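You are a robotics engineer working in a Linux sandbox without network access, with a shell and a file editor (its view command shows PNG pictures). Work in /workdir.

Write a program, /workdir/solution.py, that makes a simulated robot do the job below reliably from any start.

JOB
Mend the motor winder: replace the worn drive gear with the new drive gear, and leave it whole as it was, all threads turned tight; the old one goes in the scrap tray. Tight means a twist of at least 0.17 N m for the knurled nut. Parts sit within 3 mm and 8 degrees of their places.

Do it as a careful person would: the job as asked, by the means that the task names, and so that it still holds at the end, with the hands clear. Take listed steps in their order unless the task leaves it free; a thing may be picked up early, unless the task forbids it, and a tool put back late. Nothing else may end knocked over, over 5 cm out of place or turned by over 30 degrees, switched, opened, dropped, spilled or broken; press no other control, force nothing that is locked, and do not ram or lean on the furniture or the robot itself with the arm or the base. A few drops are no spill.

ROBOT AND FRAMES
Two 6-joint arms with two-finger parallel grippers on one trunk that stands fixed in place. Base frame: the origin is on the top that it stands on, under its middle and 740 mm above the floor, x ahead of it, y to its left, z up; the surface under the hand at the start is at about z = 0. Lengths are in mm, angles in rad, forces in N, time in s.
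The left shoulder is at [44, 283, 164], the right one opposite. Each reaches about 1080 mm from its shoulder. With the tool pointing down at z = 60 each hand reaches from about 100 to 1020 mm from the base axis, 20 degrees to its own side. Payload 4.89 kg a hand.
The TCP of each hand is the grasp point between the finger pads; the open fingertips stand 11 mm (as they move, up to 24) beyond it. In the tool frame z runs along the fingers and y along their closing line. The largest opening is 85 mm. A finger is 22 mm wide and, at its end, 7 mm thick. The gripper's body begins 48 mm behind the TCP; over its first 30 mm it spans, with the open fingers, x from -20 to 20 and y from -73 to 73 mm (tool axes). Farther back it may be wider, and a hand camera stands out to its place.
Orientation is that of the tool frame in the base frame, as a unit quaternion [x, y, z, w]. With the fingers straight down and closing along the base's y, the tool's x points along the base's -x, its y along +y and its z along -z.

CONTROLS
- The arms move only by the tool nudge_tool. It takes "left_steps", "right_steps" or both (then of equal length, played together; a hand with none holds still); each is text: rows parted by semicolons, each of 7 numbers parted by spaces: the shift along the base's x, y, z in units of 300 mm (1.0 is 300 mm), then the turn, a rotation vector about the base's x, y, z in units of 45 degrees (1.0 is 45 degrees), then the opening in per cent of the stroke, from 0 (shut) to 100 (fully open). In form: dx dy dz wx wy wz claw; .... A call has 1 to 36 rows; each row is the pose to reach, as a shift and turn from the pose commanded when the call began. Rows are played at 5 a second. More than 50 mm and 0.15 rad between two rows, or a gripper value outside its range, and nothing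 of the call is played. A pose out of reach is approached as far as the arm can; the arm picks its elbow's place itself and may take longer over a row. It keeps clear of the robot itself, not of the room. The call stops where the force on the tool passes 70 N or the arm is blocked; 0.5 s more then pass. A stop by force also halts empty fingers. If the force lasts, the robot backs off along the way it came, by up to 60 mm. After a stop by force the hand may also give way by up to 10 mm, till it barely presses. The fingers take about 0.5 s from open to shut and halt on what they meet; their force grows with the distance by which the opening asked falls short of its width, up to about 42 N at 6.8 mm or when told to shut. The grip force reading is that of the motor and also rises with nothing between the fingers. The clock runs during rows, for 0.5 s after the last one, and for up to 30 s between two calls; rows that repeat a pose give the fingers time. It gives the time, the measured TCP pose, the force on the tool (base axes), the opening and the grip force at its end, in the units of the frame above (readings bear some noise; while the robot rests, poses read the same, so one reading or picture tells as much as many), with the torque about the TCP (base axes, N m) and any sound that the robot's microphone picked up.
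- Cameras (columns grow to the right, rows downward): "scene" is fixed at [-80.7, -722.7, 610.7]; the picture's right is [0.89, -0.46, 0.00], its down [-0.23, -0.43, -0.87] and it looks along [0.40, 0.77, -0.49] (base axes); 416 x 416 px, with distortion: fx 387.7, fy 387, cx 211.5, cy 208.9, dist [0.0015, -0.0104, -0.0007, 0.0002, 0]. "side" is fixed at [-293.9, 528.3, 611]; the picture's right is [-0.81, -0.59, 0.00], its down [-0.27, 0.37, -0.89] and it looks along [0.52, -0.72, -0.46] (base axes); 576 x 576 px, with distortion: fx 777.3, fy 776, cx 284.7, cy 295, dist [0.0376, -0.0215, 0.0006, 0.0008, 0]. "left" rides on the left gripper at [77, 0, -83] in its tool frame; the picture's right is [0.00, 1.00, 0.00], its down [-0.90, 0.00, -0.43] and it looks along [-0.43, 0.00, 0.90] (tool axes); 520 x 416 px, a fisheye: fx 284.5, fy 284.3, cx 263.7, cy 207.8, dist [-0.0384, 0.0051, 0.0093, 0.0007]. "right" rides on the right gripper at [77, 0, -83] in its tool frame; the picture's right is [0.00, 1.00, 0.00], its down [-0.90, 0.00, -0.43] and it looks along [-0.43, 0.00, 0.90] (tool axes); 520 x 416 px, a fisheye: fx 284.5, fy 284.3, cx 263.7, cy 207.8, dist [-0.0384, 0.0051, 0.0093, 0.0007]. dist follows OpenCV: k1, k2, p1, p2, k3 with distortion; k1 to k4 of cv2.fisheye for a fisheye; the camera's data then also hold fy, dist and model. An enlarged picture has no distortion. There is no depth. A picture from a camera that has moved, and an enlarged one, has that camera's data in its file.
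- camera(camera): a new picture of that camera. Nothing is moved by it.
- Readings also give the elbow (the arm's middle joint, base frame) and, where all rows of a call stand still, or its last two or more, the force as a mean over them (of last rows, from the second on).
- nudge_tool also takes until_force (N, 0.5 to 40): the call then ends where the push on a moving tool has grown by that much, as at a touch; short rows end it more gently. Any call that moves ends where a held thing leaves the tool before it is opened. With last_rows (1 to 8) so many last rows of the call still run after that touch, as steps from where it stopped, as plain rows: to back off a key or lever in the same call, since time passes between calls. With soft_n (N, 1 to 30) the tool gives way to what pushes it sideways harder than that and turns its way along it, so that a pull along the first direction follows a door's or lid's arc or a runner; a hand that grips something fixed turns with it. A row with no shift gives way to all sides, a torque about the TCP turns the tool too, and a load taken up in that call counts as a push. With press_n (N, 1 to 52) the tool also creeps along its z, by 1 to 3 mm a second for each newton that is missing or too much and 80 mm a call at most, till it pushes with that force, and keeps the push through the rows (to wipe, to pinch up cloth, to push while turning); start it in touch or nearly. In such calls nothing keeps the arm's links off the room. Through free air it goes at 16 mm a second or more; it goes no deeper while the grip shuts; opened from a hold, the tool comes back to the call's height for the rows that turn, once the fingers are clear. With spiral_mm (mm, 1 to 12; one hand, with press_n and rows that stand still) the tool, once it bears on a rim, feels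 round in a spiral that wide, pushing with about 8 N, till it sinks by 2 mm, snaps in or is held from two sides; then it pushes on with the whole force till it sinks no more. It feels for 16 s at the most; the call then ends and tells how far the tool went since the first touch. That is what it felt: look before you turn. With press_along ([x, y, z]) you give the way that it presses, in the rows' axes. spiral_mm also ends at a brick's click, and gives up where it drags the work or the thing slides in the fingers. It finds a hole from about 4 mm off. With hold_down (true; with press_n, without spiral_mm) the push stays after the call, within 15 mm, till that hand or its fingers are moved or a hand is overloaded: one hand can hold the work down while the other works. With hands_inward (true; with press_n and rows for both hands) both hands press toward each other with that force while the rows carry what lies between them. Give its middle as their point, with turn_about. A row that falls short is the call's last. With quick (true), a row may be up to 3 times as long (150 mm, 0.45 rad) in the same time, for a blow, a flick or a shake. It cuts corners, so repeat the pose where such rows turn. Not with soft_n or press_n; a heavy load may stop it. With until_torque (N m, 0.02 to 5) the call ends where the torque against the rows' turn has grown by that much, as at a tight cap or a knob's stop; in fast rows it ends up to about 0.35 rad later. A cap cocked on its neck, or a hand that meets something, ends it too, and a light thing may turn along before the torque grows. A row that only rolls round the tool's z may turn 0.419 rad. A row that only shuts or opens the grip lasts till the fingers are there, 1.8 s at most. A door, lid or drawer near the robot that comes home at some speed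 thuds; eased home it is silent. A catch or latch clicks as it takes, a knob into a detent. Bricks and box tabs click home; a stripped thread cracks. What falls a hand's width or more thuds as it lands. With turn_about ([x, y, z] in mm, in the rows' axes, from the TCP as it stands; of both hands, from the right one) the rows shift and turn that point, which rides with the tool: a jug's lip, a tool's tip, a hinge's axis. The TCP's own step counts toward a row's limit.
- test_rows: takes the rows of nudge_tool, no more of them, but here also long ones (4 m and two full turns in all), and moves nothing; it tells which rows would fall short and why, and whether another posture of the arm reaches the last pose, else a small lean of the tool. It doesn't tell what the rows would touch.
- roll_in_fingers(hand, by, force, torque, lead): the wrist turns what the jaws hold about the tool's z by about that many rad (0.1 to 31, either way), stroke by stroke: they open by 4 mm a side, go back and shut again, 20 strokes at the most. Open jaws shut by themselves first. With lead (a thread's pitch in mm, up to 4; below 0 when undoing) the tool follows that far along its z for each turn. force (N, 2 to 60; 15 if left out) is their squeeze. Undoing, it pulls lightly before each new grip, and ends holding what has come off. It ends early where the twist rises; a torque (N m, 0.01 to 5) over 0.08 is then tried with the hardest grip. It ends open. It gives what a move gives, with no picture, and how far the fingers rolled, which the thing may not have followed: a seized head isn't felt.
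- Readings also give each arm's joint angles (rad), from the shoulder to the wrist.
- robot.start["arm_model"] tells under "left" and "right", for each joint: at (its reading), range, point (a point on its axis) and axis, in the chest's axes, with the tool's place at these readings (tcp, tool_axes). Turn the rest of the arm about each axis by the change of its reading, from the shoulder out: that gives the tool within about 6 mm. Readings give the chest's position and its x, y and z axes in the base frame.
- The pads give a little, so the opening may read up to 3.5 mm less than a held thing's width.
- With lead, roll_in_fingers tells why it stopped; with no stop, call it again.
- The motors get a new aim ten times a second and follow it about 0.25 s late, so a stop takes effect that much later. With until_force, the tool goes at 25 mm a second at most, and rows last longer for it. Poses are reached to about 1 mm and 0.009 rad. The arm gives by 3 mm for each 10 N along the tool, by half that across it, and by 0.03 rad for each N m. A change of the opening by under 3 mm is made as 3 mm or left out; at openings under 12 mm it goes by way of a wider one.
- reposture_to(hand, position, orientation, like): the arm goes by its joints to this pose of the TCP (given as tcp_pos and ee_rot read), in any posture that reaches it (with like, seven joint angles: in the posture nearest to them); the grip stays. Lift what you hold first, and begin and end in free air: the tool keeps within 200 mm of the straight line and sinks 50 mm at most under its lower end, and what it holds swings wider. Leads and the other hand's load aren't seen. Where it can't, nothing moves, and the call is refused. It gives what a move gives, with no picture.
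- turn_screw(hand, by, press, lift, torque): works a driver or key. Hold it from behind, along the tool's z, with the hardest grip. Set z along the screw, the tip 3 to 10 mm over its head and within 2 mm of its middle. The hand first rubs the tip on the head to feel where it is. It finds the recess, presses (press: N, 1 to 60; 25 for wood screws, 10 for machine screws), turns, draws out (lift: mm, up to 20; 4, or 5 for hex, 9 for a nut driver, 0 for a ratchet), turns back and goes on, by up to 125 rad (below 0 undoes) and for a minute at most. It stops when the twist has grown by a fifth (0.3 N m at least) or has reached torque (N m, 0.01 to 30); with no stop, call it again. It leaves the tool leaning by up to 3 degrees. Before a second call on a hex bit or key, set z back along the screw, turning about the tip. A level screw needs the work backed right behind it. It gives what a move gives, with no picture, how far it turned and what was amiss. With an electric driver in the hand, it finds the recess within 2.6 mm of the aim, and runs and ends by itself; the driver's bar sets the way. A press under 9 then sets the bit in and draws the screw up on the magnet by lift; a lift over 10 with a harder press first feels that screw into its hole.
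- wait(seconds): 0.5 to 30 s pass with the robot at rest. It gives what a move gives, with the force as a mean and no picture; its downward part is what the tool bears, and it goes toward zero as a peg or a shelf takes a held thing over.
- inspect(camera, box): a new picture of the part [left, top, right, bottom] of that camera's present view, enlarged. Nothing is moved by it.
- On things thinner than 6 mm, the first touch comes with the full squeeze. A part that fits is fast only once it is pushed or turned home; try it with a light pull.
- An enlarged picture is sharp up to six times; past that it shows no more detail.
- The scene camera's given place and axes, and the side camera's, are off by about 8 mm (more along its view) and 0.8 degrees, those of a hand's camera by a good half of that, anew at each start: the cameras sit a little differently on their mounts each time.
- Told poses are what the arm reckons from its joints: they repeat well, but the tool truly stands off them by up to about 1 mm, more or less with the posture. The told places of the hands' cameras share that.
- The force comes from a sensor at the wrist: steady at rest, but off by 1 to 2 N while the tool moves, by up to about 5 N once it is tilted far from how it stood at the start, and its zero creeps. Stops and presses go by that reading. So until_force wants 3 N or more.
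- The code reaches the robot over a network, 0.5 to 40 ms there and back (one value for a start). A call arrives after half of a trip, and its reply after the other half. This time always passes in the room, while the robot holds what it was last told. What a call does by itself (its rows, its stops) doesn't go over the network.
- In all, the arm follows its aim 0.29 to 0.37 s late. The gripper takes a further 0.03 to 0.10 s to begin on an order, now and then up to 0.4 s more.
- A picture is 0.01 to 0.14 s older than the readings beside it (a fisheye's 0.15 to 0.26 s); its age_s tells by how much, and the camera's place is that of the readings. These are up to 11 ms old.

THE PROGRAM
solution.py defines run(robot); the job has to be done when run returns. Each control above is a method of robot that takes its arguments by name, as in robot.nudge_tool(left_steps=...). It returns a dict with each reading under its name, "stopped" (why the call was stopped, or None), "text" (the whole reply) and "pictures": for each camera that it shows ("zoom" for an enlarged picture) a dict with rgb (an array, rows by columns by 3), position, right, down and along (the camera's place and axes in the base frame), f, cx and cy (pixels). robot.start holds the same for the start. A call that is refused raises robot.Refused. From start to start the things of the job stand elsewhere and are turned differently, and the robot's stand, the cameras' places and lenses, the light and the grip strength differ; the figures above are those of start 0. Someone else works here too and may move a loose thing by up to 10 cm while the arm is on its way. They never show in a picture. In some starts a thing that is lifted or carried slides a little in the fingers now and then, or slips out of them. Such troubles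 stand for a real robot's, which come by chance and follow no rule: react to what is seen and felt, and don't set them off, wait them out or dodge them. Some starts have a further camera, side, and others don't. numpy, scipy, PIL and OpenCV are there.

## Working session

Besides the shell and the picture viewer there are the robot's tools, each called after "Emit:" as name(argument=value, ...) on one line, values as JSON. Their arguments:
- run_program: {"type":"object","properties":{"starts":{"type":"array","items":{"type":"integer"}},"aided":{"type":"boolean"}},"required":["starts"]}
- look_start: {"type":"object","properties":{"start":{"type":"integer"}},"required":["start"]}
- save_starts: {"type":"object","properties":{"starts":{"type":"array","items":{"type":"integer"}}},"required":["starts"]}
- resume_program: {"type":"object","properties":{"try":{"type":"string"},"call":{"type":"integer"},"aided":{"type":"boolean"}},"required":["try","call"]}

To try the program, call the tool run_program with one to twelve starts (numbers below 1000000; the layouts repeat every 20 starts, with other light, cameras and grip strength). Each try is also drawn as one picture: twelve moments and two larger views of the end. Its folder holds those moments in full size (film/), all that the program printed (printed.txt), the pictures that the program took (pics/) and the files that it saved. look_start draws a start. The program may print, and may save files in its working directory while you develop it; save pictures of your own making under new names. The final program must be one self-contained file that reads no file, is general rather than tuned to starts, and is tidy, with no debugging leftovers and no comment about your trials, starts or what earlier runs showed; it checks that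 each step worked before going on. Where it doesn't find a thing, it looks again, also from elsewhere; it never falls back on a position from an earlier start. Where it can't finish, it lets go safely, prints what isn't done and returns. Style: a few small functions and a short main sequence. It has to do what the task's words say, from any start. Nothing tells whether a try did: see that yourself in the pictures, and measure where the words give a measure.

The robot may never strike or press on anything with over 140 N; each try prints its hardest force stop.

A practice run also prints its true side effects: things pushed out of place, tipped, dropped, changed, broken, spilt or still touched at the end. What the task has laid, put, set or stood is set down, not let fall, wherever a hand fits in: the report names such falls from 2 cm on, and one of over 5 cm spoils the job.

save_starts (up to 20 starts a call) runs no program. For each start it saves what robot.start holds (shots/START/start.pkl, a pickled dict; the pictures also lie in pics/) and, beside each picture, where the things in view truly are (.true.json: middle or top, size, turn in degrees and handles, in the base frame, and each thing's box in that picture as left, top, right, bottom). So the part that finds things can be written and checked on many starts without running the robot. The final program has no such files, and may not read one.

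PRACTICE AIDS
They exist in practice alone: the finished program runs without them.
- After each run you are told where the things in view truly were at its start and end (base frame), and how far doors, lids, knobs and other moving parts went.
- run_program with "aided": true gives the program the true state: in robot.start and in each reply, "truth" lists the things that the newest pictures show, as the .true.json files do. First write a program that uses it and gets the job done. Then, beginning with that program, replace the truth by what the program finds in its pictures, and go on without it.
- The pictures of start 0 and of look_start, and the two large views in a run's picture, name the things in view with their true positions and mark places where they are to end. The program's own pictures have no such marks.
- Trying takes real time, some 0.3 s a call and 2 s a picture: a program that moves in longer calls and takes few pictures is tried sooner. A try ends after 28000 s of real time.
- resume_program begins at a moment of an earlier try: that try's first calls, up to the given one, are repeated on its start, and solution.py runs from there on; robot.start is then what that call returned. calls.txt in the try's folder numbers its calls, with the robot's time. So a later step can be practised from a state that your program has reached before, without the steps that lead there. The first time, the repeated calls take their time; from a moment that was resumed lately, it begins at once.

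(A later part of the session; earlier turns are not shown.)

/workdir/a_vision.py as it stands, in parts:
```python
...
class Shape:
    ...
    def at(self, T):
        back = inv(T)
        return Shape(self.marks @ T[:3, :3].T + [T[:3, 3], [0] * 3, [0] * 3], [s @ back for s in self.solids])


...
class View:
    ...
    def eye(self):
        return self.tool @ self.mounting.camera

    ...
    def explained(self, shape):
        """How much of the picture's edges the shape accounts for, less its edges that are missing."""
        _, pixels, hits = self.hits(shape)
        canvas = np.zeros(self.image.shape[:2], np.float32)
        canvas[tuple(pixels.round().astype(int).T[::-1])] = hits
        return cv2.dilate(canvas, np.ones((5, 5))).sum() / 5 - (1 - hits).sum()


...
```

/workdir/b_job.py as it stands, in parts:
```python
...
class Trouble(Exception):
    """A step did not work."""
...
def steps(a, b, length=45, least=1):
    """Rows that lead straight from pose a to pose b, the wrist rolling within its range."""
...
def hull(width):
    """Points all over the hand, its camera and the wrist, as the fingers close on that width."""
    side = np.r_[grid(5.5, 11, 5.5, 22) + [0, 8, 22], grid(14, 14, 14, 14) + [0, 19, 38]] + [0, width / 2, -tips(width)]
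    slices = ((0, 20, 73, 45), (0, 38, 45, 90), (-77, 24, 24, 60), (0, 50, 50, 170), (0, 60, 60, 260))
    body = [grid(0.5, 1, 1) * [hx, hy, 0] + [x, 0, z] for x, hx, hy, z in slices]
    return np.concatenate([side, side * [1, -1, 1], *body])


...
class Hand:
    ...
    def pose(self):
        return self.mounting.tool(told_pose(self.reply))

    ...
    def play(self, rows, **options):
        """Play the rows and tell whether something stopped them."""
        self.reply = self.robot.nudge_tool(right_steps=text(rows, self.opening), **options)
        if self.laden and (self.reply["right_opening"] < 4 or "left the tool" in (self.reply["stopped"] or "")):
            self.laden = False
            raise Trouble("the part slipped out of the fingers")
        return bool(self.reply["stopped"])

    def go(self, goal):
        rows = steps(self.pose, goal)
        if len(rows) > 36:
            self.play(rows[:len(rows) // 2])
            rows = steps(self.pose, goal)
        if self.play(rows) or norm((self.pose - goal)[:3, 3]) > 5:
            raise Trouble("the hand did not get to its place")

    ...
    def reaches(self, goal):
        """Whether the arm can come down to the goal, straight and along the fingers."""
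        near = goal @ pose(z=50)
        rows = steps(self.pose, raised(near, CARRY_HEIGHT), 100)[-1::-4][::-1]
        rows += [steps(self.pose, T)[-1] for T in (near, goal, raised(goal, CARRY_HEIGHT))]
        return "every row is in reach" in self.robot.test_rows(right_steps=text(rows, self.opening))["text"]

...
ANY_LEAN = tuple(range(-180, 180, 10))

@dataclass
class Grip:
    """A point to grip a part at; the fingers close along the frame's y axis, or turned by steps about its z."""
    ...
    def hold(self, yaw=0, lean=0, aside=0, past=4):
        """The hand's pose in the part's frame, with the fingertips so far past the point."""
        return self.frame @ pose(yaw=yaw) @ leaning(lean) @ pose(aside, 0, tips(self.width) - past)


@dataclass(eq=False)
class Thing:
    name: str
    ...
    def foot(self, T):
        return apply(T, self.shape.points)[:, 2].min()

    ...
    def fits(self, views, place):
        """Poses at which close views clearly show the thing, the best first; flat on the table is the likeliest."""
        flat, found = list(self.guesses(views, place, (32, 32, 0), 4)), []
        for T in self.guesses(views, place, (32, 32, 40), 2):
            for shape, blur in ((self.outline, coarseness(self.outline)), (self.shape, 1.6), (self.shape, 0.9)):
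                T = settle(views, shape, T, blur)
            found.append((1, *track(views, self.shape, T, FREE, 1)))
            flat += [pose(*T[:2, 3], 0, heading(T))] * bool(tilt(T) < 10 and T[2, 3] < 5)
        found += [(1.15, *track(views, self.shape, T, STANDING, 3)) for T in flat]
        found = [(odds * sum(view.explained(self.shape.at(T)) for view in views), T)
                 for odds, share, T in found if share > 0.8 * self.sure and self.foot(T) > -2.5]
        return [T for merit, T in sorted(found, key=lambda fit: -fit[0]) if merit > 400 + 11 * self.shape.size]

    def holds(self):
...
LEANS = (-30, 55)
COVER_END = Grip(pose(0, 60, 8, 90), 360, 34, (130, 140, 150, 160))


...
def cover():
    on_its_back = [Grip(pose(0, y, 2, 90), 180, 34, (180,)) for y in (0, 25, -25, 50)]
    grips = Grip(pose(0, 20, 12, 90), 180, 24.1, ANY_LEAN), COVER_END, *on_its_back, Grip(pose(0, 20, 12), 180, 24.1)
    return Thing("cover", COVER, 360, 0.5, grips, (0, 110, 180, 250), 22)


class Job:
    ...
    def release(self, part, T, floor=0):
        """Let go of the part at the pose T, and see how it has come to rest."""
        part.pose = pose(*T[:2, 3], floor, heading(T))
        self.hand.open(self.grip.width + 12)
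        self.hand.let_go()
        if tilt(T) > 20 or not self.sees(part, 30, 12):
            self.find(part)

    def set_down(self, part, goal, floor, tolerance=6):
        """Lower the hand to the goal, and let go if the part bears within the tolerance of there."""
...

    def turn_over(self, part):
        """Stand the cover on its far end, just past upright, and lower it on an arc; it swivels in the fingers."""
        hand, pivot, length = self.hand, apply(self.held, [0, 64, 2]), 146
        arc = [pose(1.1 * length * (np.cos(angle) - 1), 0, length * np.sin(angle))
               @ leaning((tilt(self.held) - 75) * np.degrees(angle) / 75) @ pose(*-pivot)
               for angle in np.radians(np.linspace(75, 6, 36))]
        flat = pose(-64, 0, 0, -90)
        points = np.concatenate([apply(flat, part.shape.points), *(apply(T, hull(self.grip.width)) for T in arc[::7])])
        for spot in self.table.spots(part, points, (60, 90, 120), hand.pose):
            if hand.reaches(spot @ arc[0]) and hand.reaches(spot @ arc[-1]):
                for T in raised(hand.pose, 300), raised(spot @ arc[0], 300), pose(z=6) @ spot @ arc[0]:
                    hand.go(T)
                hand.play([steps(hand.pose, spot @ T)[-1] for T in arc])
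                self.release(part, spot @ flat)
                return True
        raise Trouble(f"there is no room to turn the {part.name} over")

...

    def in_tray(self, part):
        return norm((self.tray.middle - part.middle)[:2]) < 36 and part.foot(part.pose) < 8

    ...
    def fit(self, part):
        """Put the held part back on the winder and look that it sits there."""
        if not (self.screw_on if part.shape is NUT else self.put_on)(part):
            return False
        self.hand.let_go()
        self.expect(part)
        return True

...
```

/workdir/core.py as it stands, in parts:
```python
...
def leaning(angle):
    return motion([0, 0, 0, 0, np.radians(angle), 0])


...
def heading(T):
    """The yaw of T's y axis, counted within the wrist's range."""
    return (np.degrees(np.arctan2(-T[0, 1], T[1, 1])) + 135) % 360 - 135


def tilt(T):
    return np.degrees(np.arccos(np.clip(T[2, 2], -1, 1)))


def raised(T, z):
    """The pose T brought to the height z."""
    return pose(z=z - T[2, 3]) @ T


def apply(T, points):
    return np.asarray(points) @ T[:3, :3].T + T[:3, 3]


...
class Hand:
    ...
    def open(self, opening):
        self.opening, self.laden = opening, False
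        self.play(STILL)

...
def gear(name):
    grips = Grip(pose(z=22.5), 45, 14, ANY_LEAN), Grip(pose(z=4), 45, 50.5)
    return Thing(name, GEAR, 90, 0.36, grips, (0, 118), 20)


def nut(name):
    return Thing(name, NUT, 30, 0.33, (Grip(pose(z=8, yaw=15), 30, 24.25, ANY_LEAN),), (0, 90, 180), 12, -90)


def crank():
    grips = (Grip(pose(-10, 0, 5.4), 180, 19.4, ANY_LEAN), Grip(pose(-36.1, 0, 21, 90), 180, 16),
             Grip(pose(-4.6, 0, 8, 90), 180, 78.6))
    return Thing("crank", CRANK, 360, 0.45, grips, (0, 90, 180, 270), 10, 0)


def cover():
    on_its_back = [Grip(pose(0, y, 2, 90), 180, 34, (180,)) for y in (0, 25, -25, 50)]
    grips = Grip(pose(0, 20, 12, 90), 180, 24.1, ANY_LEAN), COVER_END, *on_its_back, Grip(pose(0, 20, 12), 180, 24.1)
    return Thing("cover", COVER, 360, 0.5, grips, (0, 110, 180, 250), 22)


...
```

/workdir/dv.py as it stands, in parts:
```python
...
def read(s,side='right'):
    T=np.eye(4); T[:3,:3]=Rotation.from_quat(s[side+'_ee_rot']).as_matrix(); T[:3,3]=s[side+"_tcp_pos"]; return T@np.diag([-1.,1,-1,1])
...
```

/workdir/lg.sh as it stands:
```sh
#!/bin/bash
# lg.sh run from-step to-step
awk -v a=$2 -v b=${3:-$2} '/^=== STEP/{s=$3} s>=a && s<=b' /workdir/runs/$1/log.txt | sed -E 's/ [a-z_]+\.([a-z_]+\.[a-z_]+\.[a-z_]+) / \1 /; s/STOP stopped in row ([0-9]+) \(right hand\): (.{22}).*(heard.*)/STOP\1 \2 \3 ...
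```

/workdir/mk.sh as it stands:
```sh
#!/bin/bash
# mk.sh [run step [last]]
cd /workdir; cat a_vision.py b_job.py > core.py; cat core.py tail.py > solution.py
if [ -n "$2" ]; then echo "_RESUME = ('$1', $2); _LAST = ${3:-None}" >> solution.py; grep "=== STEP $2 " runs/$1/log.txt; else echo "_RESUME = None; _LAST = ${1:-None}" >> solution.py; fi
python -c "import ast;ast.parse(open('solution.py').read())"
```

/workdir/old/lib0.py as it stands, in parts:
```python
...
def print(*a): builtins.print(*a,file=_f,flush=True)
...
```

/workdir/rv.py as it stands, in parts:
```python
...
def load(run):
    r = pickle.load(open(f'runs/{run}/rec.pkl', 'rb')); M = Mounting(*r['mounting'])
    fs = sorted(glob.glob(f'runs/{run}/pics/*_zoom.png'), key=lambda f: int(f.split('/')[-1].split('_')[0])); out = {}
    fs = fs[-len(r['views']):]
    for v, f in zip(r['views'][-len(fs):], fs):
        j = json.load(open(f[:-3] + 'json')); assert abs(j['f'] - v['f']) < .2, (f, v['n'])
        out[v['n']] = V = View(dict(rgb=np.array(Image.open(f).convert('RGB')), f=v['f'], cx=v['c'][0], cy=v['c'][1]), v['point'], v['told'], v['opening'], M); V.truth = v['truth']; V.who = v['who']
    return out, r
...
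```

```bash
cd /workdir && (OMP_NUM_THREADS=1 python t17.py 021_start125 021_start13 020 > /tmp/t17.out 2>&1 &) ; cat > t18.py <<'EOF'
from core import *
import pickle, glob
SH = {'crank': crank(), 'cover': cover(), 'nut': nut('nut'), 'gear': gear('gear')}
rules = dict(old=lambda o, s, m: o * m, sq=lambda o, s, m: o * m * s ** .5, q=lambda o, s, m: o * m * s ** .25, lin=lambda o, s, m: o * m * s)
tot = {k: 0 for k in rules}; N = 0
for f in sorted(glob.glob('/tmp/cands_*.pkl')):
    for e in pickle.load(open(f, 'rb')):
        th = SH[e['name'].split()[-1]]
        C = [c for c in e['c'] if c[1] > .8 * th.sure and c[0] * c[2] > 400 + 11 * th.shape.size]
        def ok(T): return any(norm(apply(T, th.shape.middle) - t['centre']) < 4.5 and abs(tilt(T) - t['tilt']) < 8 for t in e['truth'])
        if not C or not e['truth']: print(e['run'], e['n'], e['name'], 'none', len(C), len(e['truth'])); continue
        N += 1; res = {k: ok(max(C, key=lambda c: r(*c[:3]))[3]) for k, r in rules.items()}
        for k in res: tot[k] += res[k]
        good = [c for c in C if ok(c[3])]; bad = [c for c in C if not ok(c[3])]
        if not all(res.values()) or (bad and max(c[0] * c[2] for c in bad) > .88 * max(c[0] * c[2] for c in good)):
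            print(e['run'], e['n'], e['name'], ''.join('+' if v else '-' for v in res.values()), [(t['centre'], t['tilt']) for t in e['truth']][:2], 'good', [(round(c[0] * c[2]), round(c[1], 2)) for c in good][:2], 'bad', [(round(c[0] * c[2]), round(c[1], 2), round(tilt(c[3]))) for c in sorted(bad, key=lambda c: -c[0] * c[2])][:2])
print(N, tot)
EOF
sleep 560; cat /tmp/t17.out
```

```text
021_start130 3
021_start131 7
021_start133 2
021_start132 7
021_start135 8
021_start134 14
```

```bash
cd /workdir && sleep 240; cat /tmp/t17.out | wc -l; pgrep -f t17.py | wc -l; python t18.py | sed 's/np.float[0-9]*//g'
```

```text
11
0
021_start127 231 cover ++++ [([61.0, -70.0, 8.0], 171)] good [(2240, (0.81))] bad [(2047, (0.53), 9), (1779, (0.43), 9)]
021_start127 241 cover ++++ [([61.0, -70.0, 8.0], 171)] good [(2213, (0.78))] bad [(2039, (0.53), 9), (1728, (0.41), 9)]
021_start127 251 cover ++++ [([61.0, -70.0, 8.0], 171)] good [(2203, (0.79))] bad [(2043, (0.52), 9), (1742, (0.42), 9)]
021_start127 261 cover ++++ [([61.0, -70.0, 8.0], 171)] good [(2224, (0.8))] bad [(2060, (0.54), 9), (1756, (0.42), 9)]
021_start127 271 cover ++++ [([61.0, -70.0, 8.0], 171)] good [(2187, (0.77))] bad [(2025, (0.52), 9), (1716, (0.4), 9)]
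021_start127 281 cover ++++ [([61.0, -70.0, 8.0], 171)] good [(2182, (0.8))] bad [(2024, (0.54), 9), (1725, (0.42), 9)]
021_start127 291 cover ++++ [([61.0, -70.0, 8.0], 171)] good [(2160, (0.73))] bad [(1968, (0.49), 9)]
021_start127 301 cover ++++ [([61.0, -70.0, 8.0], 171)] good [(2220, (0.78))] bad [(2027, (0.52), 9), (1743, (0.42), 9)]
021_start134 388 worn gear ---- [([270.0, 23.0, 14.0], 122)] good [(850, (0.43)), (1576, (0.59))] bad [(2447, (0.75), 0), (2445, (0.75), 0)]
021_start134 542 cover ++++ [([161.0, 108.0, 11.0], 167)] good [(2401, (0.85))] bad [(2395, (0.71), 13), (2054, (0.57), 13)]
021_start134 552 cover ++++ [([161.0, 108.0, 11.0], 167)] good [(2404, (0.84))] bad [(2357, (0.69), 14), (2059, (0.57), 14)]
021_start134 562 cover ++++ [([161.0, 108.0, 11.0], 167)] good [(2424, (0.85))] bad [(2392, (0.7), 13), (2097, (0.57), 13)]
021_start134 572 cover ++++ [([161.0, 108.0, 11.0], 167)] good [(2414, (0.85))] bad [(2389, (0.68), 14), (2102, (0.57), 14)]
021_start134 582 cover ++++ [([161.0, 108.0, 11.0], 167)] good [(2292, (0.8))] bad [(2249, (0.6), 14), (2008, (0.5), 14)]
021_start134 592 cover ++++ [([161.0, 108.0, 11.0], 167)] good [(2406, (0.85))] bad [(2344, (0.67), 13), (2118, (0.58), 14)]
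021_start134 602 cover ++++ [([161.0, 108.0, 11.0], 167)] good [(2435, (0.85))] bad [(2432, (0.7), 13), (2125, (0.58), 13)]
021_start134 612 cover ++++ [([161.0, 108.0, 11.0], 167)] good [(2409, (0.84))] bad [(2349, (0.67), 13), (2083, (0.56), 14)]
021_start135 224 cover ++++ [([196.0, 10.0, 9.0], 174)] good [(1820, (0.87))] bad [(1683, (0.55), 6), (1436, (0.44), 6)]
021_start135 234 cover ++++ [([196.0, 10.0, 9.0], 174)] good [(1813, (0.87))] bad [(1661, (0.55), 6), (1420, (0.45), 6)]
021_start135 244 cover ++++ [([196.0, 10.0, 9.0], 174)] good [(1796, (0.87))] bad [(1643, (0.53), 6), (1399, (0.44), 6)]
021_start135 254 cover ++++ [([196.0, 10.0, 9.0], 174)] good [(1787, (0.86))] bad [(1642, (0.54), 6), (1393, (0.43), 6)]
021_start135 264 cover ++++ [([196.0, 10.0, 9.0], 174)] good [(1794, (0.86))] bad [(1647, (0.54), 6), (1419, (0.44), 6)]
021_start135 274 cover ++++ [([196.0, 10.0, 9.0], 174)] good [(1800, (0.87))] bad [(1654, (0.54), 6), (1427, (0.45), 6)]
021_start135 284 cover ++++ [([196.0, 10.0, 9.0], 174)] good [(1778, (0.86))] bad [(1637, (0.53), 6), (1392, (0.43), 6)]
021_start135 294 cover ++++ [([196.0, 10.0, 9.0], 174)] good [(1787, (0.86))] bad [(1629, (0.54), 6), (1413, (0.44), 6)]
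022_start135 209 cover ++++ [([196.0, 10.0, 9.0], 174)] good [(1788, (0.84))] bad [(1628, (0.53), 6), (1409, (0.43), 6)]
025_start134 530 cover ++++ [([161.0, 108.0, 11.0], 167)] good [(2377, (0.84))] bad [(2355, (0.67), 13), (2007, (0.55), 13)]
025_start134 562 cover ++++ [([297.0, 23.0, 8.0], 171)] good [(2278, (0.82))] bad [(2178, (0.6), 9), (1890, (0.51), 9)]
025_start134 594 cover ++++ [([297.0, 23.0, 8.0], 171)] good [(2352, (0.85))] bad [(2228, (0.59), 9), (1914, (0.49), 9)]
025_start134 626 cover ++++ [([297.0, 23.0, 8.0], 171)] good [(2299, (0.83))] bad [(2193, (0.59), 9), (1906, (0.5), 9)]
025_start134 658 cover ++++ [([297.0, 22.0, 8.0], 171)] good [(2325, (0.83))] bad [(2206, (0.63), 9), (1912, (0.54), 9)]
025_start134 690 cover ++++ [([297.0, 23.0, 8.0], 171)] good [(2293, (0.83))] bad [(2177, (0.57), 9), (1890, (0.47), 9)]
025_start134 722 cover ++++ [([297.0, 23.0, 8.0], 171)] good [(2317, (0.84))] bad [(2225, (0.59), 9), (1916, (0.5), 9)]
025_start134 754 cover ++++ [([297.0, 23.0, 8.0], 171)] good [(2330, (0.84))] bad [(2212, (0.6), 9), (1911, (0.51), 9)]
026_start134 530 cover ++++ [([161.0, 108.0, 11.0], 167)] good [(2323, (0.83))] bad [(2271, (0.63), 13), (1974, (0.53), 14)]
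026_start134 562 cover -+++ [([129.0, 83.0, 8.0], 171)] good [(2135, (0.82))] bad [(2154, (0.66), 9), (1900, (0.54), 9)]
026_start134 588 cover -+++ [([129.0, 83.0, 8.0], 171)] good [(2155, (0.82))] bad [(2176, (0.65), 9), (1844, (0.5), 9)]
026_start134 614 cover -+++ [([129.0, 83.0, 8.0], 171)] good [(2137, (0.82))] bad [(2226, (0.67), 9), (1859, (0.52), 9)]
026_start134 640 cover -+++ [([129.0, 83.0, 8.0], 171)] good [(2038, (0.8))] bad [(2102, (0.62), 9), (1749, (0.48), 9)]
026_start134 672 cover -+++ [([129.0, 83.0, 8.0], 171)] good [(2098, (0.81))] bad [(2135, (0.63), 9), (1810, (0.48), 9)]
026_start134 716 cover ++++ [([129.0, 83.0, 8.0], 171)] good [(2099, (0.81))] bad [(2097, (0.6), 9), (1818, (0.47), 9)]
026_start134 754 cover -+++ [([128.0, 82.0, 8.0], 171)] good [(2089, (0.82))] bad [(2118, (0.6), 9), (1841, (0.49), 9)]
117 {'old': 110, 'sq': 116, 'q': 116, 'lin': 116}
```

```bash
cd /workdir && python - <<'EOF'
s = open('b_job.py').read()
def rep(a, b, n=1):
    global s
    assert s.count(a) == n, (a, s.count(a))
    s = s.replace(a, b)
rep('''        found = [(odds * sum(view.explained(self.shape.at(T)) for view in views), T)
                 for odds, share, T in found if share > 0.8 * self.sure and self.foot(T) > -2.5]
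        return [T for merit, T in sorted(found, key=lambda fit: -fit[0]) if merit > 400 + 11 * self.shape.size]
''', '''        found = [(odds * sum(view.explained(self.shape.at(T)) for view in views), share, T)
                 for odds, share, T in found if share > 0.8 * self.sure and self.foot(T) > -2.5]
        found.sort(key=lambda fit: -fit[0] * np.sqrt(fit[1]))
        return [T for merit, _, T in found if merit > 400 + 11 * self.shape.size]
''')
open('b_job.py', 'w').write(s)
EOF
./mk.sh 021_start134 7 8
```

```text
=== STEP 7 fit cover after call 498 cpu 396
```

Emit:
resume_program(try="021_start134", call=515, aided=true)

```text
start 134: the program ran to its end; ended at 1657 s after 287 calls; force stops 0; side effects: none; picture: runs/027_start134/film.png
truly, at the start (base frame, mm): double gear middle [202.0, -30.0, 56.0], turned -90.0 degrees; new drive gear middle [302.0, 54.0, 22.0], turned 56.0 degrees; winder cover middle [202.0, -40.0, 76.0], turned -90.0 degrees; winder crank middle [197.0, -62.0, 104.0], turned 180.0 degrees; knurled nut middle [202.0, 32.0, 77.0], turned -90.0 degrees; knurled nut middle [202.0, -112.0, 77.0], turned -90.0 degrees; worn drive gear middle [202.0, -62.0, 77.0], turned -90.0 degrees; scrap tray top [254.0, 181.0, 4.0], turned -69.0 degrees; winder leaflet middle [478.0, -28.0, 133.0], turned -96.0 degrees; scrap tray middle [254.0, 181.0, 15.0], turned -69.0 degrees; clamp bar middle [407.0, -365.0, 16.0], turned 0.0 degrees
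truly, at the end (base frame, mm): double gear middle [202.0, -30.0, 56.0], turned -90.0 degrees; new drive gear middle [202.0, -62.0, 77.0], turned 90.0 degrees; winder cover middle [128.0, 58.0, 8.0], turned -90.0 degrees; winder crank middle [273.0, -205.0, 16.0], turned 120.0 degrees; knurled nut middle [273.0, -25.0, 7.0], turned 67.0 degrees; knurled nut middle [308.0, -132.0, 7.0], turned 15.0 degrees; worn drive gear middle [255.0, 182.0, 26.0], turned -46.0 degrees; scrap tray top [255.0, 182.0, 4.0], turned -69.0 degrees; winding hook middle [202.0, 2.0, 38.0], turned to 0.3 degrees (shut 0.0, open 360.0); scrap tray middle [255.0, 182.0, 15.0], turned -69.0 degrees; winder leaflet middle [478.0, -28.0, 133.0], turned -96.0 degrees; water bottle middle [-210.0, 298.0, 237.0], turned -90.0 degrees
truly, parts that move: winding hook turns from 0 (shut) to 360 (open) degrees: 0.3 at the start, 0.3 to 0.3 on the way, 0.3 at the end
Trying again: the cover is not where it should be.
Trying again: the part slipped out of the fingers.
step 7 call 785 <run_path>.Trouble: the cover could not be brought to its place
```

```bash
cd /workdir && W=190 ./lg.sh 027_start134 7 7 | grep -v "find.look\|survey\|find.travel\|go_over\|TEST every\|approach.feel" | sed -n '20,70p'
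```

```text
550 park.set_down.feel t1177 127.8 84.1 36.0 y90.3 t(-0.3 0.2) F [-0.6,-0.5,0.9] Tz 0.0 op 34.0 {'force': 4} STOP7 the force on the tool 
551 set_down.release.open t1178 127.8 84.1 36.0 y90.3 t(-0.3 0.2) F [-0.5,-0.3,0.4] Tz 0.01 op 46.0   
552 release.let_go.go t1179 128.1 84.2 61.2 y90.3 t(-0.2 0.1) F [-0.4,-0.2,0.1] Tz -0.01 op 46.0   
553 let_go.rise.go t1180 128.0 84.1 149.4 y90.3 t(-0.2 0.1) F [-0.6,-0.3,0.1] Tz -0.03 op 46.0   
    FIND cover last 128.2 83.7 0.0 y-0.2 t(0.0 0.0)
    FOUND cover [128.7  82.7   9.1] tilt 171 cpu 133
563 take.travel.go t1219 201.8 -39.7 149.7 y179.8 t(-0.2 -0.0) F [-0.1,-0.5,0.2] Tz -0.01 op 46.0   
    CHOSE of 11 128.2 78.7 34.4 y90.2 t(-1.2 -8.9) w 34 room 14.0 lean 180
570 sees.look.look PIC winder co [128,82,8] y-90.0 t171 f-14.0
    FIT COVER 0.79 128.3 81.1 18.2 y0.4 t(0.1 178.3)  from guess 0.3 -0.1 -0.0 y0.0 t(0.0 -0.0)  in hand -10.2 1.3 -131.8 y-90.1 t(0.0 179.8)
    CHOSE of 11 127.9 78.5 34.3 y90.2 t(-1.2 -8.9) w 34 room 13.8 lean 180
579 sees.look.look PIC winder co [128,82,8] y-90.0 t171 f-14.0
    FIT COVER 0.80 128.1 80.9 18.2 y0.4 t(0.1 178.3)  from guess 0.2 -0.1 -0.0 y-0.0 t(-0.0 0.0)  in hand -0.6 0.0 -37.9 y-89.7 t(-0.0 -179.9)
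582 shut_on.shut.open t1238 127.8 78.4 34.4 y90.1 t(-0.8 -8.6) F [-0.6,-0.3,0.0] Tz -0.01 op 34.0   
583 take.feel t1241 128.0 78.1 59.2 y90.1 t(-0.8 -8.6) F [-0.3,-0.7,-1.3] Tz -0.03 op 34.0 {'force': 12}  
584 take.rise.go t1242 127.7 77.7 149.9 y90.1 t(-0.8 -8.6) F [0.1,-0.3,-1.4] Tz -0.01 op 34.0   
586 set_down.travel.go t1247 127.5 83.9 150.4 y89.8 t(-0.2 -0.0) F [-0.7,-0.7,-1.1] Tz -0.01 op 34.0   
587 park.set_down.feel t1252 128.0 85.1 44.9 y89.9 t(0.4 0.1) F [-0.7,-0.8,-0.9] Tz -0.02 op 34.0 {'force': 4}  
588 park.set_down.feel t1254 128.4 84.5 35.9 y89.9 t(0.3 0.0) F [-0.2,-0.8,1.1] Tz -0.01 op 34.0 {'force': 4} STOP7 the force on the tool 
589 set_down.release.open t1256 128.3 84.5 35.9 y89.9 t(-0.2 -0.0) F [-0.4,-0.8,0.3] Tz -0.01 op 46.0   
590 release.let_go.go t1256 128.2 84.3 61.3 y89.9 t(-0.2 -0.0) F [-0.2,-0.4,-0.6] Tz -0.03 op 46.0   
591 let_go.rise.go t1258 128.2 84.1 149.4 y89.9 t(-0.1 -0.1) F [-0.4,-0.9,-0.5] Tz -0.03 op 46.0   
    FIND cover last 128.0 84.1 0.0 y0.2 t(0.0 0.0)
    FOUND cover [128.4  83.1   8.8] tilt 171 cpu 164
601 take.travel.go t1295 201.4 -40.2 149.8 y179.8 t(0.1 -0.1) F [-0.1,-0.2,0.1] Tz -0.01 op 46.0   
    CHOSE of 11 128.0 79.2 34.1 y89.9 t(-0.8 -8.9) w 34 room 14.0 lean 180
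608 sees.look.look PIC winder co [128,83,8] y-90.0 t171 f-14.0
    FIT COVER 0.87 128.4 81.8 17.9 y-0.0 t(0.1 178.6)  from guess -0.1 0.1 0.0 y0.0 t(0.0 -0.0)  in hand -11.1 1.0 -132.1 y-90.0 t(-0.0 179.9)
    CHOSE of 11 128.1 79.3 34.1 y89.8 t(-0.8 -8.9) w 34 room 14.1 lean 180
617 sees.look.look PIC winder co [128,83,8] y-90.0 t171 f-14.0
    FIT COVER 0.81 128.0 81.4 17.9 y0.0 t(0.1 178.6)  from guess 0.3 -0.4 -0.1 y-0.0 t(-0.0 0.0)  in hand -0.4 0.1 -38.5 y-89.7 t(-0.0 -179.7)
620 shut_on.shut.open t1315 128.3 78.8 34.2 y90.3 t(-0.6 -8.8) F [-0.2,-1.0,0.3] Tz 0.0 op 34.0   
621 take.feel t1317 128.1 78.5 49.8 y90.3 t(-0.8 -9.0) F [-0.4,-0.2,-0.6] Tz -0.04 op 0.0 {'force': 12} STOP6 the held thing left th
622 let_go.open t1318 128.0 78.5 49.8 y90.3 t(-0.8 -9.0) F [-0.3,-0.1,-0.6] Tz -0.04 op 14.0   
623 let_go.go t1319 127.6 74.5 74.7 y90.3 t(-0.8 -9.0) F [-0.3,-0.7,-0.6] Tz -0.03 op 14.0   
624 let_go.rise.go t1320 127.7 74.0 149.3 y90.3 t(-0.8 -9.0) F [-0.2,-0.4,-0.9] Tz -0.04 op 14.0   
    FIND cover last 127.9 81.2 33.5 y0.0 t(0.1 178.4)
    FOUND cover [125.   83.7   9. ] tilt 171 cpu 194
634 take.travel.go t1360 201.6 -40.4 150.6 y179.9 t(-0.3 -0.1) F [-0.2,-0.3,0.3] Tz -0.01 op 14.0   
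    CHOSE of 11 123.0 104.5 38.1 y93.7 t(-1.1 -8.8) w 34 room 32.1 lean 180
641 sees.look.look PIC winder co [125,83,8] y-86.0 t171 f-14.0
    FIT COVER 0.86 124.9 82.4 18.1 y3.9 t(0.1 178.3)  from guess 0.0 0.1 0.0 y0.0 t(0.0 -0.0)  in hand -35.1 1.3 -128.0 y-90.4 t(-0.0 179.9)
    CHOSE of 11 123.0 104.6 38.1 y93.7 t(-1.1 -8.8) w 34 room 32.2 lean 180
650 sees.look.look PIC winder co [125,83,8] y-86.0 t171 f-14.0
    FIT COVER 0.77 124.7 82.1 18.1 y3.9 t(0.1 178.3)  from guess 0.2 -0.3 -0.0 y-0.0 t(-0.0 0.0)  in hand -24.9 -0.3 -37.9 y-89.9 t(-0.0 179.9)
653 shut_on.shut.open t1379 122.8 104.7 37.5 y93.7 t(-1.0 -8.5) F [-0.1,-0.6,0.0] Tz -0.02 op 34.0   
654 take.feel t1381 122.9 105.0 62.1 y93.7 t(-1.0 -8.5) F [0.4,-0.5,-1.0] Tz -0.01 op 34.0 {'force': 12}  
655 take.rise.go t1382 123.2 104.0 150.1 y93.7 t(-1.0 -8.5) F [-0.1,-0.5,-0.7] Tz -0.03 op 34.0   
657 set_down.travel.go t1387 128.1 85.0 149.9 y90.0 t(0.3 -0.2) F [0.2,-0.7,-0.9] Tz 0.0 op 34.0   
658 park.set_down.feel t1393 127.9 83.9 44.3 y90.2 t(0.2 -0.1) F [0.0,-0.7,-0.5] Tz -0.01 op 34.0 {'force': 4}  
659 park.set_down.feel t1395 128.0 84.6 35.4 y90.2 t(-0.1 0.2) F [-0.6,-0.5,0.6] Tz 0.0 op 34.0 {'force': 4} STOP7 the force on the tool 
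```

```bash
cd /workdir && grep -E "^(56[4-7]|602|603|604) " runs/027_start134/log.txt | cut -c1-200
```

```text
564 take.go_over.choose.reaches TEST right hand would fall short: row 7, 8, 9, 10, 11, 12, 13 (row 7: joint 6 at its end (1 is 
565 take.go_over.choose.reaches TEST right hand would fall short: row 7, 8, 9, 10, 11, 12, 13 (row 7: joint 6 at its end (1 is 
566 take.go_over.choose.reaches TEST right hand would fall short: row 7, 8, 9, 10, 11, 12 (row 7: joint 6 at its end (1 is at t
567 take.go_over.choose.reaches TEST every row is in reach
602 take.go_over.choose.reaches TEST right hand would fall short: row 7, 8, 9, 10, 11, 12, 13 (row 7: joint 6 at its end (1 is 
603 take.go_over.choose.reaches TEST right hand would fall short: row 7, 8, 9, 10, 11, 12, 13 (row 7: joint 6 at its end (1 is 
604 take.go_over.choose.reaches TEST right hand would fall short: row 7, 8, 9, 10, 11, 12 (row 7: joint 6 at its end (1 is at t
```

```bash
cd /workdir && python - <<'EOF'
s = open('b_job.py').read()
def rep(a, b, n=1):
    global s
    assert s.count(a) == n, (a, s.count(a))
    s = s.replace(a, b)
rep('''@dataclass
class Grip:''', '''@dataclass(eq=False)
class Grip:''')
rep('''COVER_END = Grip(pose(0, 60, 8, 90), 360, 34, (130, 140, 150, 160))
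''', '''
# A cover that lies on its back is moved by its plate, and turned over by its raised end.
PLATE_GRIPS = [Grip(pose(0, y, 2, 90), 180, 34, (180,)) for y in (0, 25, -25, 50)]
END_GRIPS = {side: Grip(pose(0, 60, 8, 90 * side), 360, 34, side * np.arange(130, 170, 10)) for side in (1, -1)}
''')
rep('''    on_its_back = [Grip(pose(0, y, 2, 90), 180, 34, (180,)) for y in (0, 25, -25, 50)]
    grips = Grip(pose(0, 20, 12, 90), 180, 24.1, ANY_LEAN), COVER_END, *on_its_back, Grip(pose(0, 20, 12), 180, 24.1)
''', '''    grips = (Grip(pose(0, 20, 12, 90), 180, 24.1, ANY_LEAN), *PLATE_GRIPS, *END_GRIPS.values(),
             Grip(pose(0, 20, 12), 180, 24.1))
''')
a = s.index('    def turn_over(self'); b = s.index('    def in_tray(self')
s = s[:a] + '''    def turn_over(self, part, side):
        """Stand the cover on its far end, just past upright, and lower it on an arc; it swivels in the fingers."""
        hand, pivot, length = self.hand, apply(self.held, [0, 64, 2]), 146
        arc = [pose(side * 1.1 * length * (np.cos(angle) - 1), 0, length * np.sin(angle))
               @ leaning(side * (tilt(self.held) - 75) * np.degrees(angle) / 75) @ pose(*-pivot)
               for angle in np.radians(np.linspace(75, 6, 36))]
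        flat = pose(-64 * side, 0, 0, -90 * side)
        points = [apply(flat, part.shape.points), *(apply(T, hull(self.grip.width)) for T in arc[::7])]
        for spot in self.table.spots(part, np.concatenate(points), (60, 90, 120), hand.pose):
            if hand.reaches(spot @ arc[0]) and hand.reaches(spot @ arc[-1]):
                for T in raised(hand.pose, 280), raised(spot @ arc[0], 280), pose(z=6) @ spot @ arc[0]:
                    hand.go(T)
                hand.play([steps(hand.pose, spot @ T)[-1] for T in arc])
                self.release(part, spot @ flat)
                return True
        raise Trouble(f"there is no room to turn the {part.name} over")

    def park(self, part):
        """Lay the held part down as upright as may be. One that hangs askew bears early, and is let go at last."""
        held, fingers, side = self.held, hull(self.grip.width), -np.sign(self.held[0, 1])
        if self.grip in END_GRIPS.values():
            return self.turn_over(part, side)
        lean = np.clip(np.degrees(np.arctan2(-held[0, 2], held[2, 2])), *LEANS)
        points = np.r_[apply(held, part.shape.points), fingers]
        if self.grip in PLATE_GRIPS:
            lean, points = 0, np.r_[points, apply(held @ END_GRIPS[side].hold(lean=150 * side), fingers)]
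        attitude = pose(z=-apply(leaning(lean), points)[:, 2].min()) @ leaning(lean)
        spots = self.table.spots(part, apply(attitude, points), range(0, 181 if lean < 40 else 91, 30), self.hand.pose)
        for goal, tolerance in zip(filter(self.hand.reaches, (T @ attitude for T in spots)), (6, 20, 45, 90)):
            if self.set_down(part, goal, 0, tolerance):
                return True
        raise Trouble(f"there is no place for the {part.name}")

''' + s[b:]
open('b_job.py', 'w').write(s)
EOF
./mk.sh 021_start134 7 8; python - <<'EOF'
from core import *
for side in (1, -1):
    held = inv(END_GRIPS[side].hold(0, 150 * side)); assert -np.sign(held[0, 1]) == side
    pivot = apply(held, [0, 64, 2]); length = 146
    arc = [pose(side * 1.1 * length * (np.cos(angle) - 1), 0, length * np.sin(angle)) @ leaning(side * (tilt(held) - 75) * np.degrees(angle) / 75) @ pose(*-pivot) for angle in np.radians(np.linspace(75, 6, 36))]
    flat = pose(-64 * side, 0, 0, -90 * side)
    print(apply(arc[0] @ held, [0, -82, 0]).round(1), tilt(arc[0] @ held), apply(flat, [[0, -82, 0], [0, 64, 0]]).round().tolist(), min(apply(T, hull(34))[:, 2].min() for T in arc))
    for yaw in (0, 180):
        h = inv(PLATE_GRIPS[0].hold(yaw, 180)); sd = -np.sign(h[0, 1]); print('  next', heading(h @ END_GRIPS[sd].hold(lean=150 * sd)), tilt(h @ END_GRIPS[sd].hold(lean=150 * sd)))
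EOF
```

```text
=== STEP 7 fit cover after call 498 cpu 396
[-154.9   -0.    -0.5] 75.0 [[-146.0, -0.0, 0.0], [0.0, 0.0, 0.0]] 2.928011984240552
  next 0.0 29.99999999999998
  next 0.0 30.000000000000004
[154.9  -0.   -0.5] 75.0 [[146.0, -0.0, 0.0], [0.0, 0.0, 0.0]] 2.928011984240552
  next 0.0 29.99999999999998
  next 0.0 30.000000000000004
```

Emit:
resume_program(try="021_start134", call=515, aided=true)

```text
start 134: the program ran to its end; ended at 1663 s after 328 calls; force stops 0; side effects: none; picture: runs/028_start134/film.png
truly, at the start (base frame, mm): double gear middle [202.0, -30.0, 56.0], turned -90.0 degrees; new drive gear middle [302.0, 54.0, 22.0], turned 56.0 degrees; winder cover middle [202.0, -40.0, 76.0], turned -90.0 degrees; winder crank middle [197.0, -62.0, 104.0], turned 180.0 degrees; knurled nut middle [202.0, 32.0, 77.0], turned -90.0 degrees; knurled nut middle [202.0, -112.0, 77.0], turned -90.0 degrees; worn drive gear middle [202.0, -62.0, 77.0], turned -90.0 degrees; scrap tray top [254.0, 181.0, 4.0], turned -69.0 degrees; winder leaflet middle [478.0, -28.0, 133.0], turned -96.0 degrees; scrap tray middle [254.0, 181.0, 15.0], turned -69.0 degrees; clamp bar middle [407.0, -365.0, 16.0], turned 0.0 degrees
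truly, at the end (base frame, mm): double gear middle [202.0, -30.0, 56.0], turned -90.0 degrees; new drive gear middle [202.0, -62.0, 77.0], turned 90.0 degrees; winder cover middle [128.0, 82.0, 8.0], turned -90.0 degrees; winder crank middle [273.0, -205.0, 16.0], turned 120.0 degrees; knurled nut middle [273.0, -25.0, 7.0], turned 67.0 degrees; knurled nut middle [308.0, -132.0, 7.0], turned 15.0 degrees; worn drive gear middle [255.0, 182.0, 26.0], turned -46.0 degrees; scrap tray top [255.0, 182.0, 4.0], turned -69.0 degrees; winding hook middle [202.0, 2.0, 38.0], turned to 0.3 degrees (shut 0.0, open 360.0); scrap tray middle [255.0, 182.0, 15.0], turned -69.0 degrees; winder leaflet middle [478.0, -28.0, 133.0], turned -96.0 degrees; water bottle middle [-210.0, 298.0, 237.0], turned -90.0 degrees
truly, parts that move: winding hook turns from 0 (shut) to 360 (open) degrees: 0.3 at the start, 0.3 to 0.3 on the way, 0.3 at the end
Trying again: the cover is not where it should be.
step 7 call 826 <run_path>.Trouble: the cover could not be brought to its place
```

```bash
cd /workdir && W=190 ./lg.sh 028_start134 7 7 | grep -v "find.look\|survey\|find.travel\|go_over.travel\|TEST every\|approach.feel" | sed -n '20,80p'
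```

```text
550 park.set_down.feel t1169 128.5 83.9 36.3 y90.0 t(0.2 -0.1) F [0.1,-0.3,0.5] Tz 0.0 op 34.0 {'force': 4} STOP7 the force on the tool 
551 set_down.release.open t1170 128.4 83.9 36.2 y90.0 t(0.3 0.5) F [-0.1,-0.4,0.4] Tz 0.0 op 46.0   
552 release.let_go.go t1171 128.5 84.4 60.9 y90.0 t(0.2 0.3) F [-0.5,-0.3,-0.3] Tz -0.02 op 46.0   
553 let_go.rise.go t1172 128.6 84.4 150.3 y90.0 t(0.2 0.2) F [-0.5,-0.8,0.2] Tz -0.04 op 46.0   
    FIND cover last 128.7 84.2 0.0 y-0.2 t(0.0 0.0)
    FOUND cover [128.7  83.6   8.7] tilt 171 cpu 123
563 take.travel.go t1213 202.0 -39.8 149.9 y179.9 t(-0.1 -0.0) F [-0.1,-0.6,0.1] Tz -0.01 op 46.0   
564 go_over.choose.reaches TEST right hand would fall short: row 4,5,6,7 (row 4: the arm would meet the other arm; shor
565 go_over.choose.reaches TEST right hand would fall short: row 4,5,6,7 (row 4: the arm would meet the other arm; shor
566 go_over.choose.reaches TEST right hand would fall short: row 4,5,6,7 (row 4: the arm would meet the other arm; shor
567 go_over.choose.reaches TEST right hand would fall short: row 7,8,9,10,11,12,13 (row 7: joint 6 at its end (1 is 
568 go_over.choose.reaches TEST right hand would fall short: row 7,8,9,10,11,12,13 (row 7: joint 6 at its end (1 is 
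569 go_over.choose.reaches TEST right hand would fall short: row 7,8,9,10,11,12 (row 7: joint 6 at its end (1 is at t
    CHOSE of 14 128.3 79.6 33.9 y90.0 t(-0.9 -8.8) w 34 room 14.7 lean 180
573 sees.look.look PIC winder co [129,83,8] y-90.0 t171 f-14.0
    FIT COVER 0.95 128.6 82.2 17.8 y0.1 t(0.1 178.6)  from guess -0.0 0.0 0.0 y0.0 t(0.0 -0.0)  in hand -11.0 -0.4 -132.4 y-90.2 t(-0.0 179.6)
574 go_over.choose.reaches TEST right hand would fall short: row 2,3,4,5 (row 2: the arm would meet the other arm; shor
575 go_over.choose.reaches TEST right hand would fall short: row 1,2,3,4 (row 1: the arm would meet the other arm; shor
576 go_over.choose.reaches TEST right hand would fall short: row 1,2,3,4 (row 1: the arm would meet the other arm; shor
577 go_over.choose.reaches TEST right hand would fall short: row 5,6,7,8,9,10 (row 5: the arm would meet the other ar
578 go_over.choose.reaches TEST right hand would fall short: row 5,6,7,8,9,10 (row 5: the arm would meet the other ar
579 go_over.choose.reaches TEST right hand would fall short: row 5,6,7,8,9 (row 5: the arm would meet the other arm; s
    CHOSE of 14 128.3 79.7 33.9 y90.0 t(-0.9 -8.8) w 34 room 14.7 lean 180
585 sees.look.look PIC winder co [129,83,8] y-90.0 t171 f-14.0
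    FIT COVER 0.92 128.2 81.7 17.8 y0.2 t(0.1 178.6)  from guess 0.4 -0.5 -0.1 y-0.0 t(-0.0 0.0)  in hand 0.0 -0.3 -38.6 y-90.0 t(-0.0 179.8)
588 shut_on.shut.open t1233 128.6 79.1 34.4 y90.2 t(-0.9 -8.5) F [-0.3,-0.6,0.1] Tz -0.02 op 34.0   
589 take.feel t1235 128.6 79.4 59.3 y90.2 t(-0.9 -8.5) F [-0.6,-0.3,-1.5] Tz -0.04 op 34.0 {'force': 12}  
590 take.rise.go t1237 128.4 78.8 149.9 y90.2 t(-0.9 -8.5) F [-0.2,-0.7,-1.1] Tz -0.01 op 34.0   
592 set_down.travel.go t1241 127.5 84.9 150.0 y89.9 t(0.0 0.0) F [-0.1,-0.8,-0.6] Tz -0.02 op 34.0   
593 park.set_down.feel t1247 128.0 83.8 45.0 y89.9 t(0.2 0.0) F [-0.2,-0.5,-0.6] Tz 0.0 op 34.0 {'force': 4}  
594 park.set_down.feel t1248 128.1 84.3 40.0 y89.9 t(0.0 -0.2) F [-0.3,-0.1,0.7] Tz 0.0 op 34.0 {'force': 4} STOP6 the force on the tool 
595 set_down.release.open t1250 128.1 84.3 40.0 y89.9 t(0.0 -0.2) F [-0.5,-0.5,0.2] Tz 0.0 op 45.5   
596 release.let_go.go t1250 127.9 83.6 65.1 y89.9 t(0.0 -0.2) F [0.0,-0.2,-0.2] Tz -0.04 op 45.5   
597 let_go.rise.go t1252 128.1 83.7 149.6 y89.8 t(0.0 -0.2) F [-0.5,-0.9,-0.1] Tz -0.03 op 45.5   
    FIND cover last 127.3 84.1 0.0 y-0.2 t(0.0 0.0)
    FOUND cover [128.4  83.    9. ] tilt 171 cpu 158
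607 take.travel.go t1292 201.4 -39.9 149.8 y180.2 t(0.3 -0.3) F [-0.4,-0.4,0.3] Tz -0.01 op 45.5   
608 go_over.choose.reaches TEST right hand would fall short: row 4,5,6,7 (row 4: the arm would meet the other arm; shor
609 go_over.choose.reaches TEST right hand would fall short: row 4,5,6,7 (row 4: the arm would meet the other arm; shor
610 go_over.choose.reaches TEST right hand would fall short: row 4,5,6,7 (row 4: the arm would meet the other arm; shor
611 go_over.choose.reaches TEST right hand would fall short: row 7,8,9,10,11,12,13 (row 7: joint 6 at its end (1 is 
612 go_over.choose.reaches TEST right hand would fall short: row 7,8,9,10,11,12,13 (row 7: joint 6 at its end (1 is 
613 go_over.choose.reaches TEST right hand would fall short: row 6,7,8,9,10,11,12 (row 6: joint 6 at its end (1 is a
    CHOSE of 14 127.9 79.0 34.2 y89.8 t(-1.0 -9.0) w 34 room 13.7 lean 180
617 sees.look.look PIC winder co [128,83,8] y-90.0 t171 f-14.0
    FIT COVER 0.82 128.2 81.6 18.1 y-0.0 t(0.1 178.4)  from guess 0.1 0.0 0.0 y0.0 t(0.0 -0.0)  in hand -10.9 1.5 -131.6 y-89.7 t(-0.0 179.9)
618 go_over.choose.reaches TEST right hand would fall short: row 2,3,4,5 (row 2: the arm would meet the other arm; shor
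619 go_over.choose.reaches TEST right hand would fall short: row 1,2,3,4 (row 1: the arm would meet the other arm; shor
620 go_over.choose.reaches TEST right hand would fall short: row 1,2,3,4 (row 1: the arm would meet the other arm; shor
621 go_over.choose.reaches TEST right hand would fall short: row 5,6,7,8,9,10 (row 5: the arm would meet the other ar
622 go_over.choose.reaches TEST right hand would fall short: row 4,5,6,7,8,9 (row 4: the arm would meet the other arm
623 go_over.choose.reaches TEST right hand would fall short: row 5,6,7,8,9 (row 5: the arm would meet the other arm; s
    CHOSE of 14 127.9 79.0 34.2 y89.8 t(-1.0 -9.0) w 34 room 13.7 lean 180
629 sees.look.look PIC winder co [128,83,8] y-90.0 t171 f-14.0
    FIT COVER 0.76 127.8 81.2 18.1 y0.0 t(0.1 178.4)  from guess 0.3 -0.4 -0.0 y-0.0 t(-0.0 0.0)  in hand -0.6 1.2 -38.0 y-90.0 t(-0.0 -179.7)
632 shut_on.shut.open t1312 127.7 78.0 33.7 y89.9 t(-0.8 -9.1) F [-0.7,-0.8,0.1] Tz 0.0 op 34.0   
633 take.feel t1314 127.2 78.5 58.5 y89.9 t(-0.8 -9.1) F [0.0,-0.8,-1.0] Tz -0.01 op 34.0 {'force': 12}  
634 take.rise.go t1315 127.3 78.2 150.0 y89.9 t(-0.8 -9.1) F [-0.3,-0.9,-1.4] Tz -0.02 op 34.0   
636 set_down.travel.go t1320 127.6 84.1 150.5 y89.8 t(-0.2 -0.0) F [-0.1,-0.6,-0.8] Tz -0.03 op 34.0   
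637 park.set_down.feel t1325 127.8 83.5 44.3 y89.8 t(0.4 0.1) F [0.1,-0.9,-0.5] Tz 0.0 op 34.0 {'force': 4}  
638 park.set_down.feel t1327 128.6 84.7 36.0 y89.9 t(0.3 0.0) F [-0.1,-0.5,0.3] Tz -0.02 op 34.0 {'force': 4} STOP7 the force on the tool 
```

```bash
cd /workdir && python - <<'EOF'
s = open('b_job.py').read()
a = s.index('    def park(self'); b = s.index('    def in_tray(self')
s = s[:a] + '''    def park(self, part):
        """Lay the held part down as upright as may be. One that hangs askew bears early, and is let go at last."""
        hand, held, side = self.hand, self.held, -np.sign(self.held[0, 1])
        if self.grip in END_GRIPS.values():
            return self.turn_over(part, side)
        lean, holds = np.clip(np.degrees(np.arctan2(-held[0, 2], held[2, 2])), *LEANS), [np.eye(4)]
        if self.grip in PLATE_GRIPS:
            lean, holds = 0, [held @ END_GRIPS[side].hold(lean=150 * side), *holds]
        points = np.concatenate([apply(held, part.shape.points), *(apply(T, hull(self.grip.width)) for T in holds)])
        attitude = pose(z=-apply(leaning(lean), points)[:, 2].min()) @ leaning(lean)
        spots = self.table.spots(part, apply(attitude, points), range(0, 181 if lean < 40 else 91, 30), hand.pose)
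        spots = (spot for spot in spots if all(hand.reaches(spot @ attitude @ T) for T in holds))
        for spot, tolerance in zip(spots, (6, 20, 45, 90)):
            if self.set_down(part, spot @ attitude, 0, tolerance):
                return True
        raise Trouble(f"there is no place for the {part.name}")

''' + s[b:]
open('b_job.py', 'w').write(s)
EOF
./mk.sh 021_start134 7 8
```

```text
=== STEP 7 fit cover after call 498 cpu 396
```

Emit:
resume_program(try="021_start134", call=515, aided=true)

```text
start 134: the program ran to its end; ended at 1308 s after 120 calls; force stops 0; side effects: none; picture: runs/029_start134/film.png
truly, at the start (base frame, mm): double gear middle [202.0, -30.0, 56.0], turned -90.0 degrees; new drive gear middle [302.0, 54.0, 22.0], turned 56.0 degrees; winder cover middle [202.0, -40.0, 76.0], turned -90.0 degrees; winder crank middle [197.0, -62.0, 104.0], turned 180.0 degrees; knurled nut middle [202.0, 32.0, 77.0], turned -90.0 degrees; knurled nut middle [202.0, -112.0, 77.0], turned -90.0 degrees; worn drive gear middle [202.0, -62.0, 77.0], turned -90.0 degrees; scrap tray top [254.0, 181.0, 4.0], turned -69.0 degrees; winder leaflet middle [478.0, -28.0, 133.0], turned -96.0 degrees; scrap tray middle [254.0, 181.0, 15.0], turned -69.0 degrees; clamp bar middle [407.0, -365.0, 16.0], turned 0.0 degrees
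truly, at the end (base frame, mm): double gear middle [202.0, -30.0, 56.0], turned -90.0 degrees; new drive gear middle [202.0, -62.0, 77.0], turned 90.0 degrees; winder cover middle [202.0, -39.0, 76.0], turned -90.0 degrees; winder crank middle [273.0, -205.0, 16.0], turned 120.0 degrees; knurled nut middle [273.0, -24.0, 7.0], turned 66.0 degrees; knurled nut middle [308.0, -132.0, 7.0], turned 15.0 degrees; worn drive gear middle [255.0, 182.0, 26.0], turned -46.0 degrees; scrap tray top [255.0, 182.0, 4.0], turned -69.0 degrees; winding hook middle [202.0, 2.0, 38.0], turned to 0.3 degrees (shut 0.0, open 360.0); winder leaflet middle [478.0, -28.0, 133.0], turned -96.0 degrees; scrap tray middle [255.0, 182.0, 15.0], turned -69.0 degrees
truly, parts that move: winding hook turns from 0 (shut) to 360 (open) degrees: 0.3 at the start, 0.3 to 0.3 on the way, 0.3 at the end
Trying again: the cover is not where it should be.
finished 618 1308.2
```

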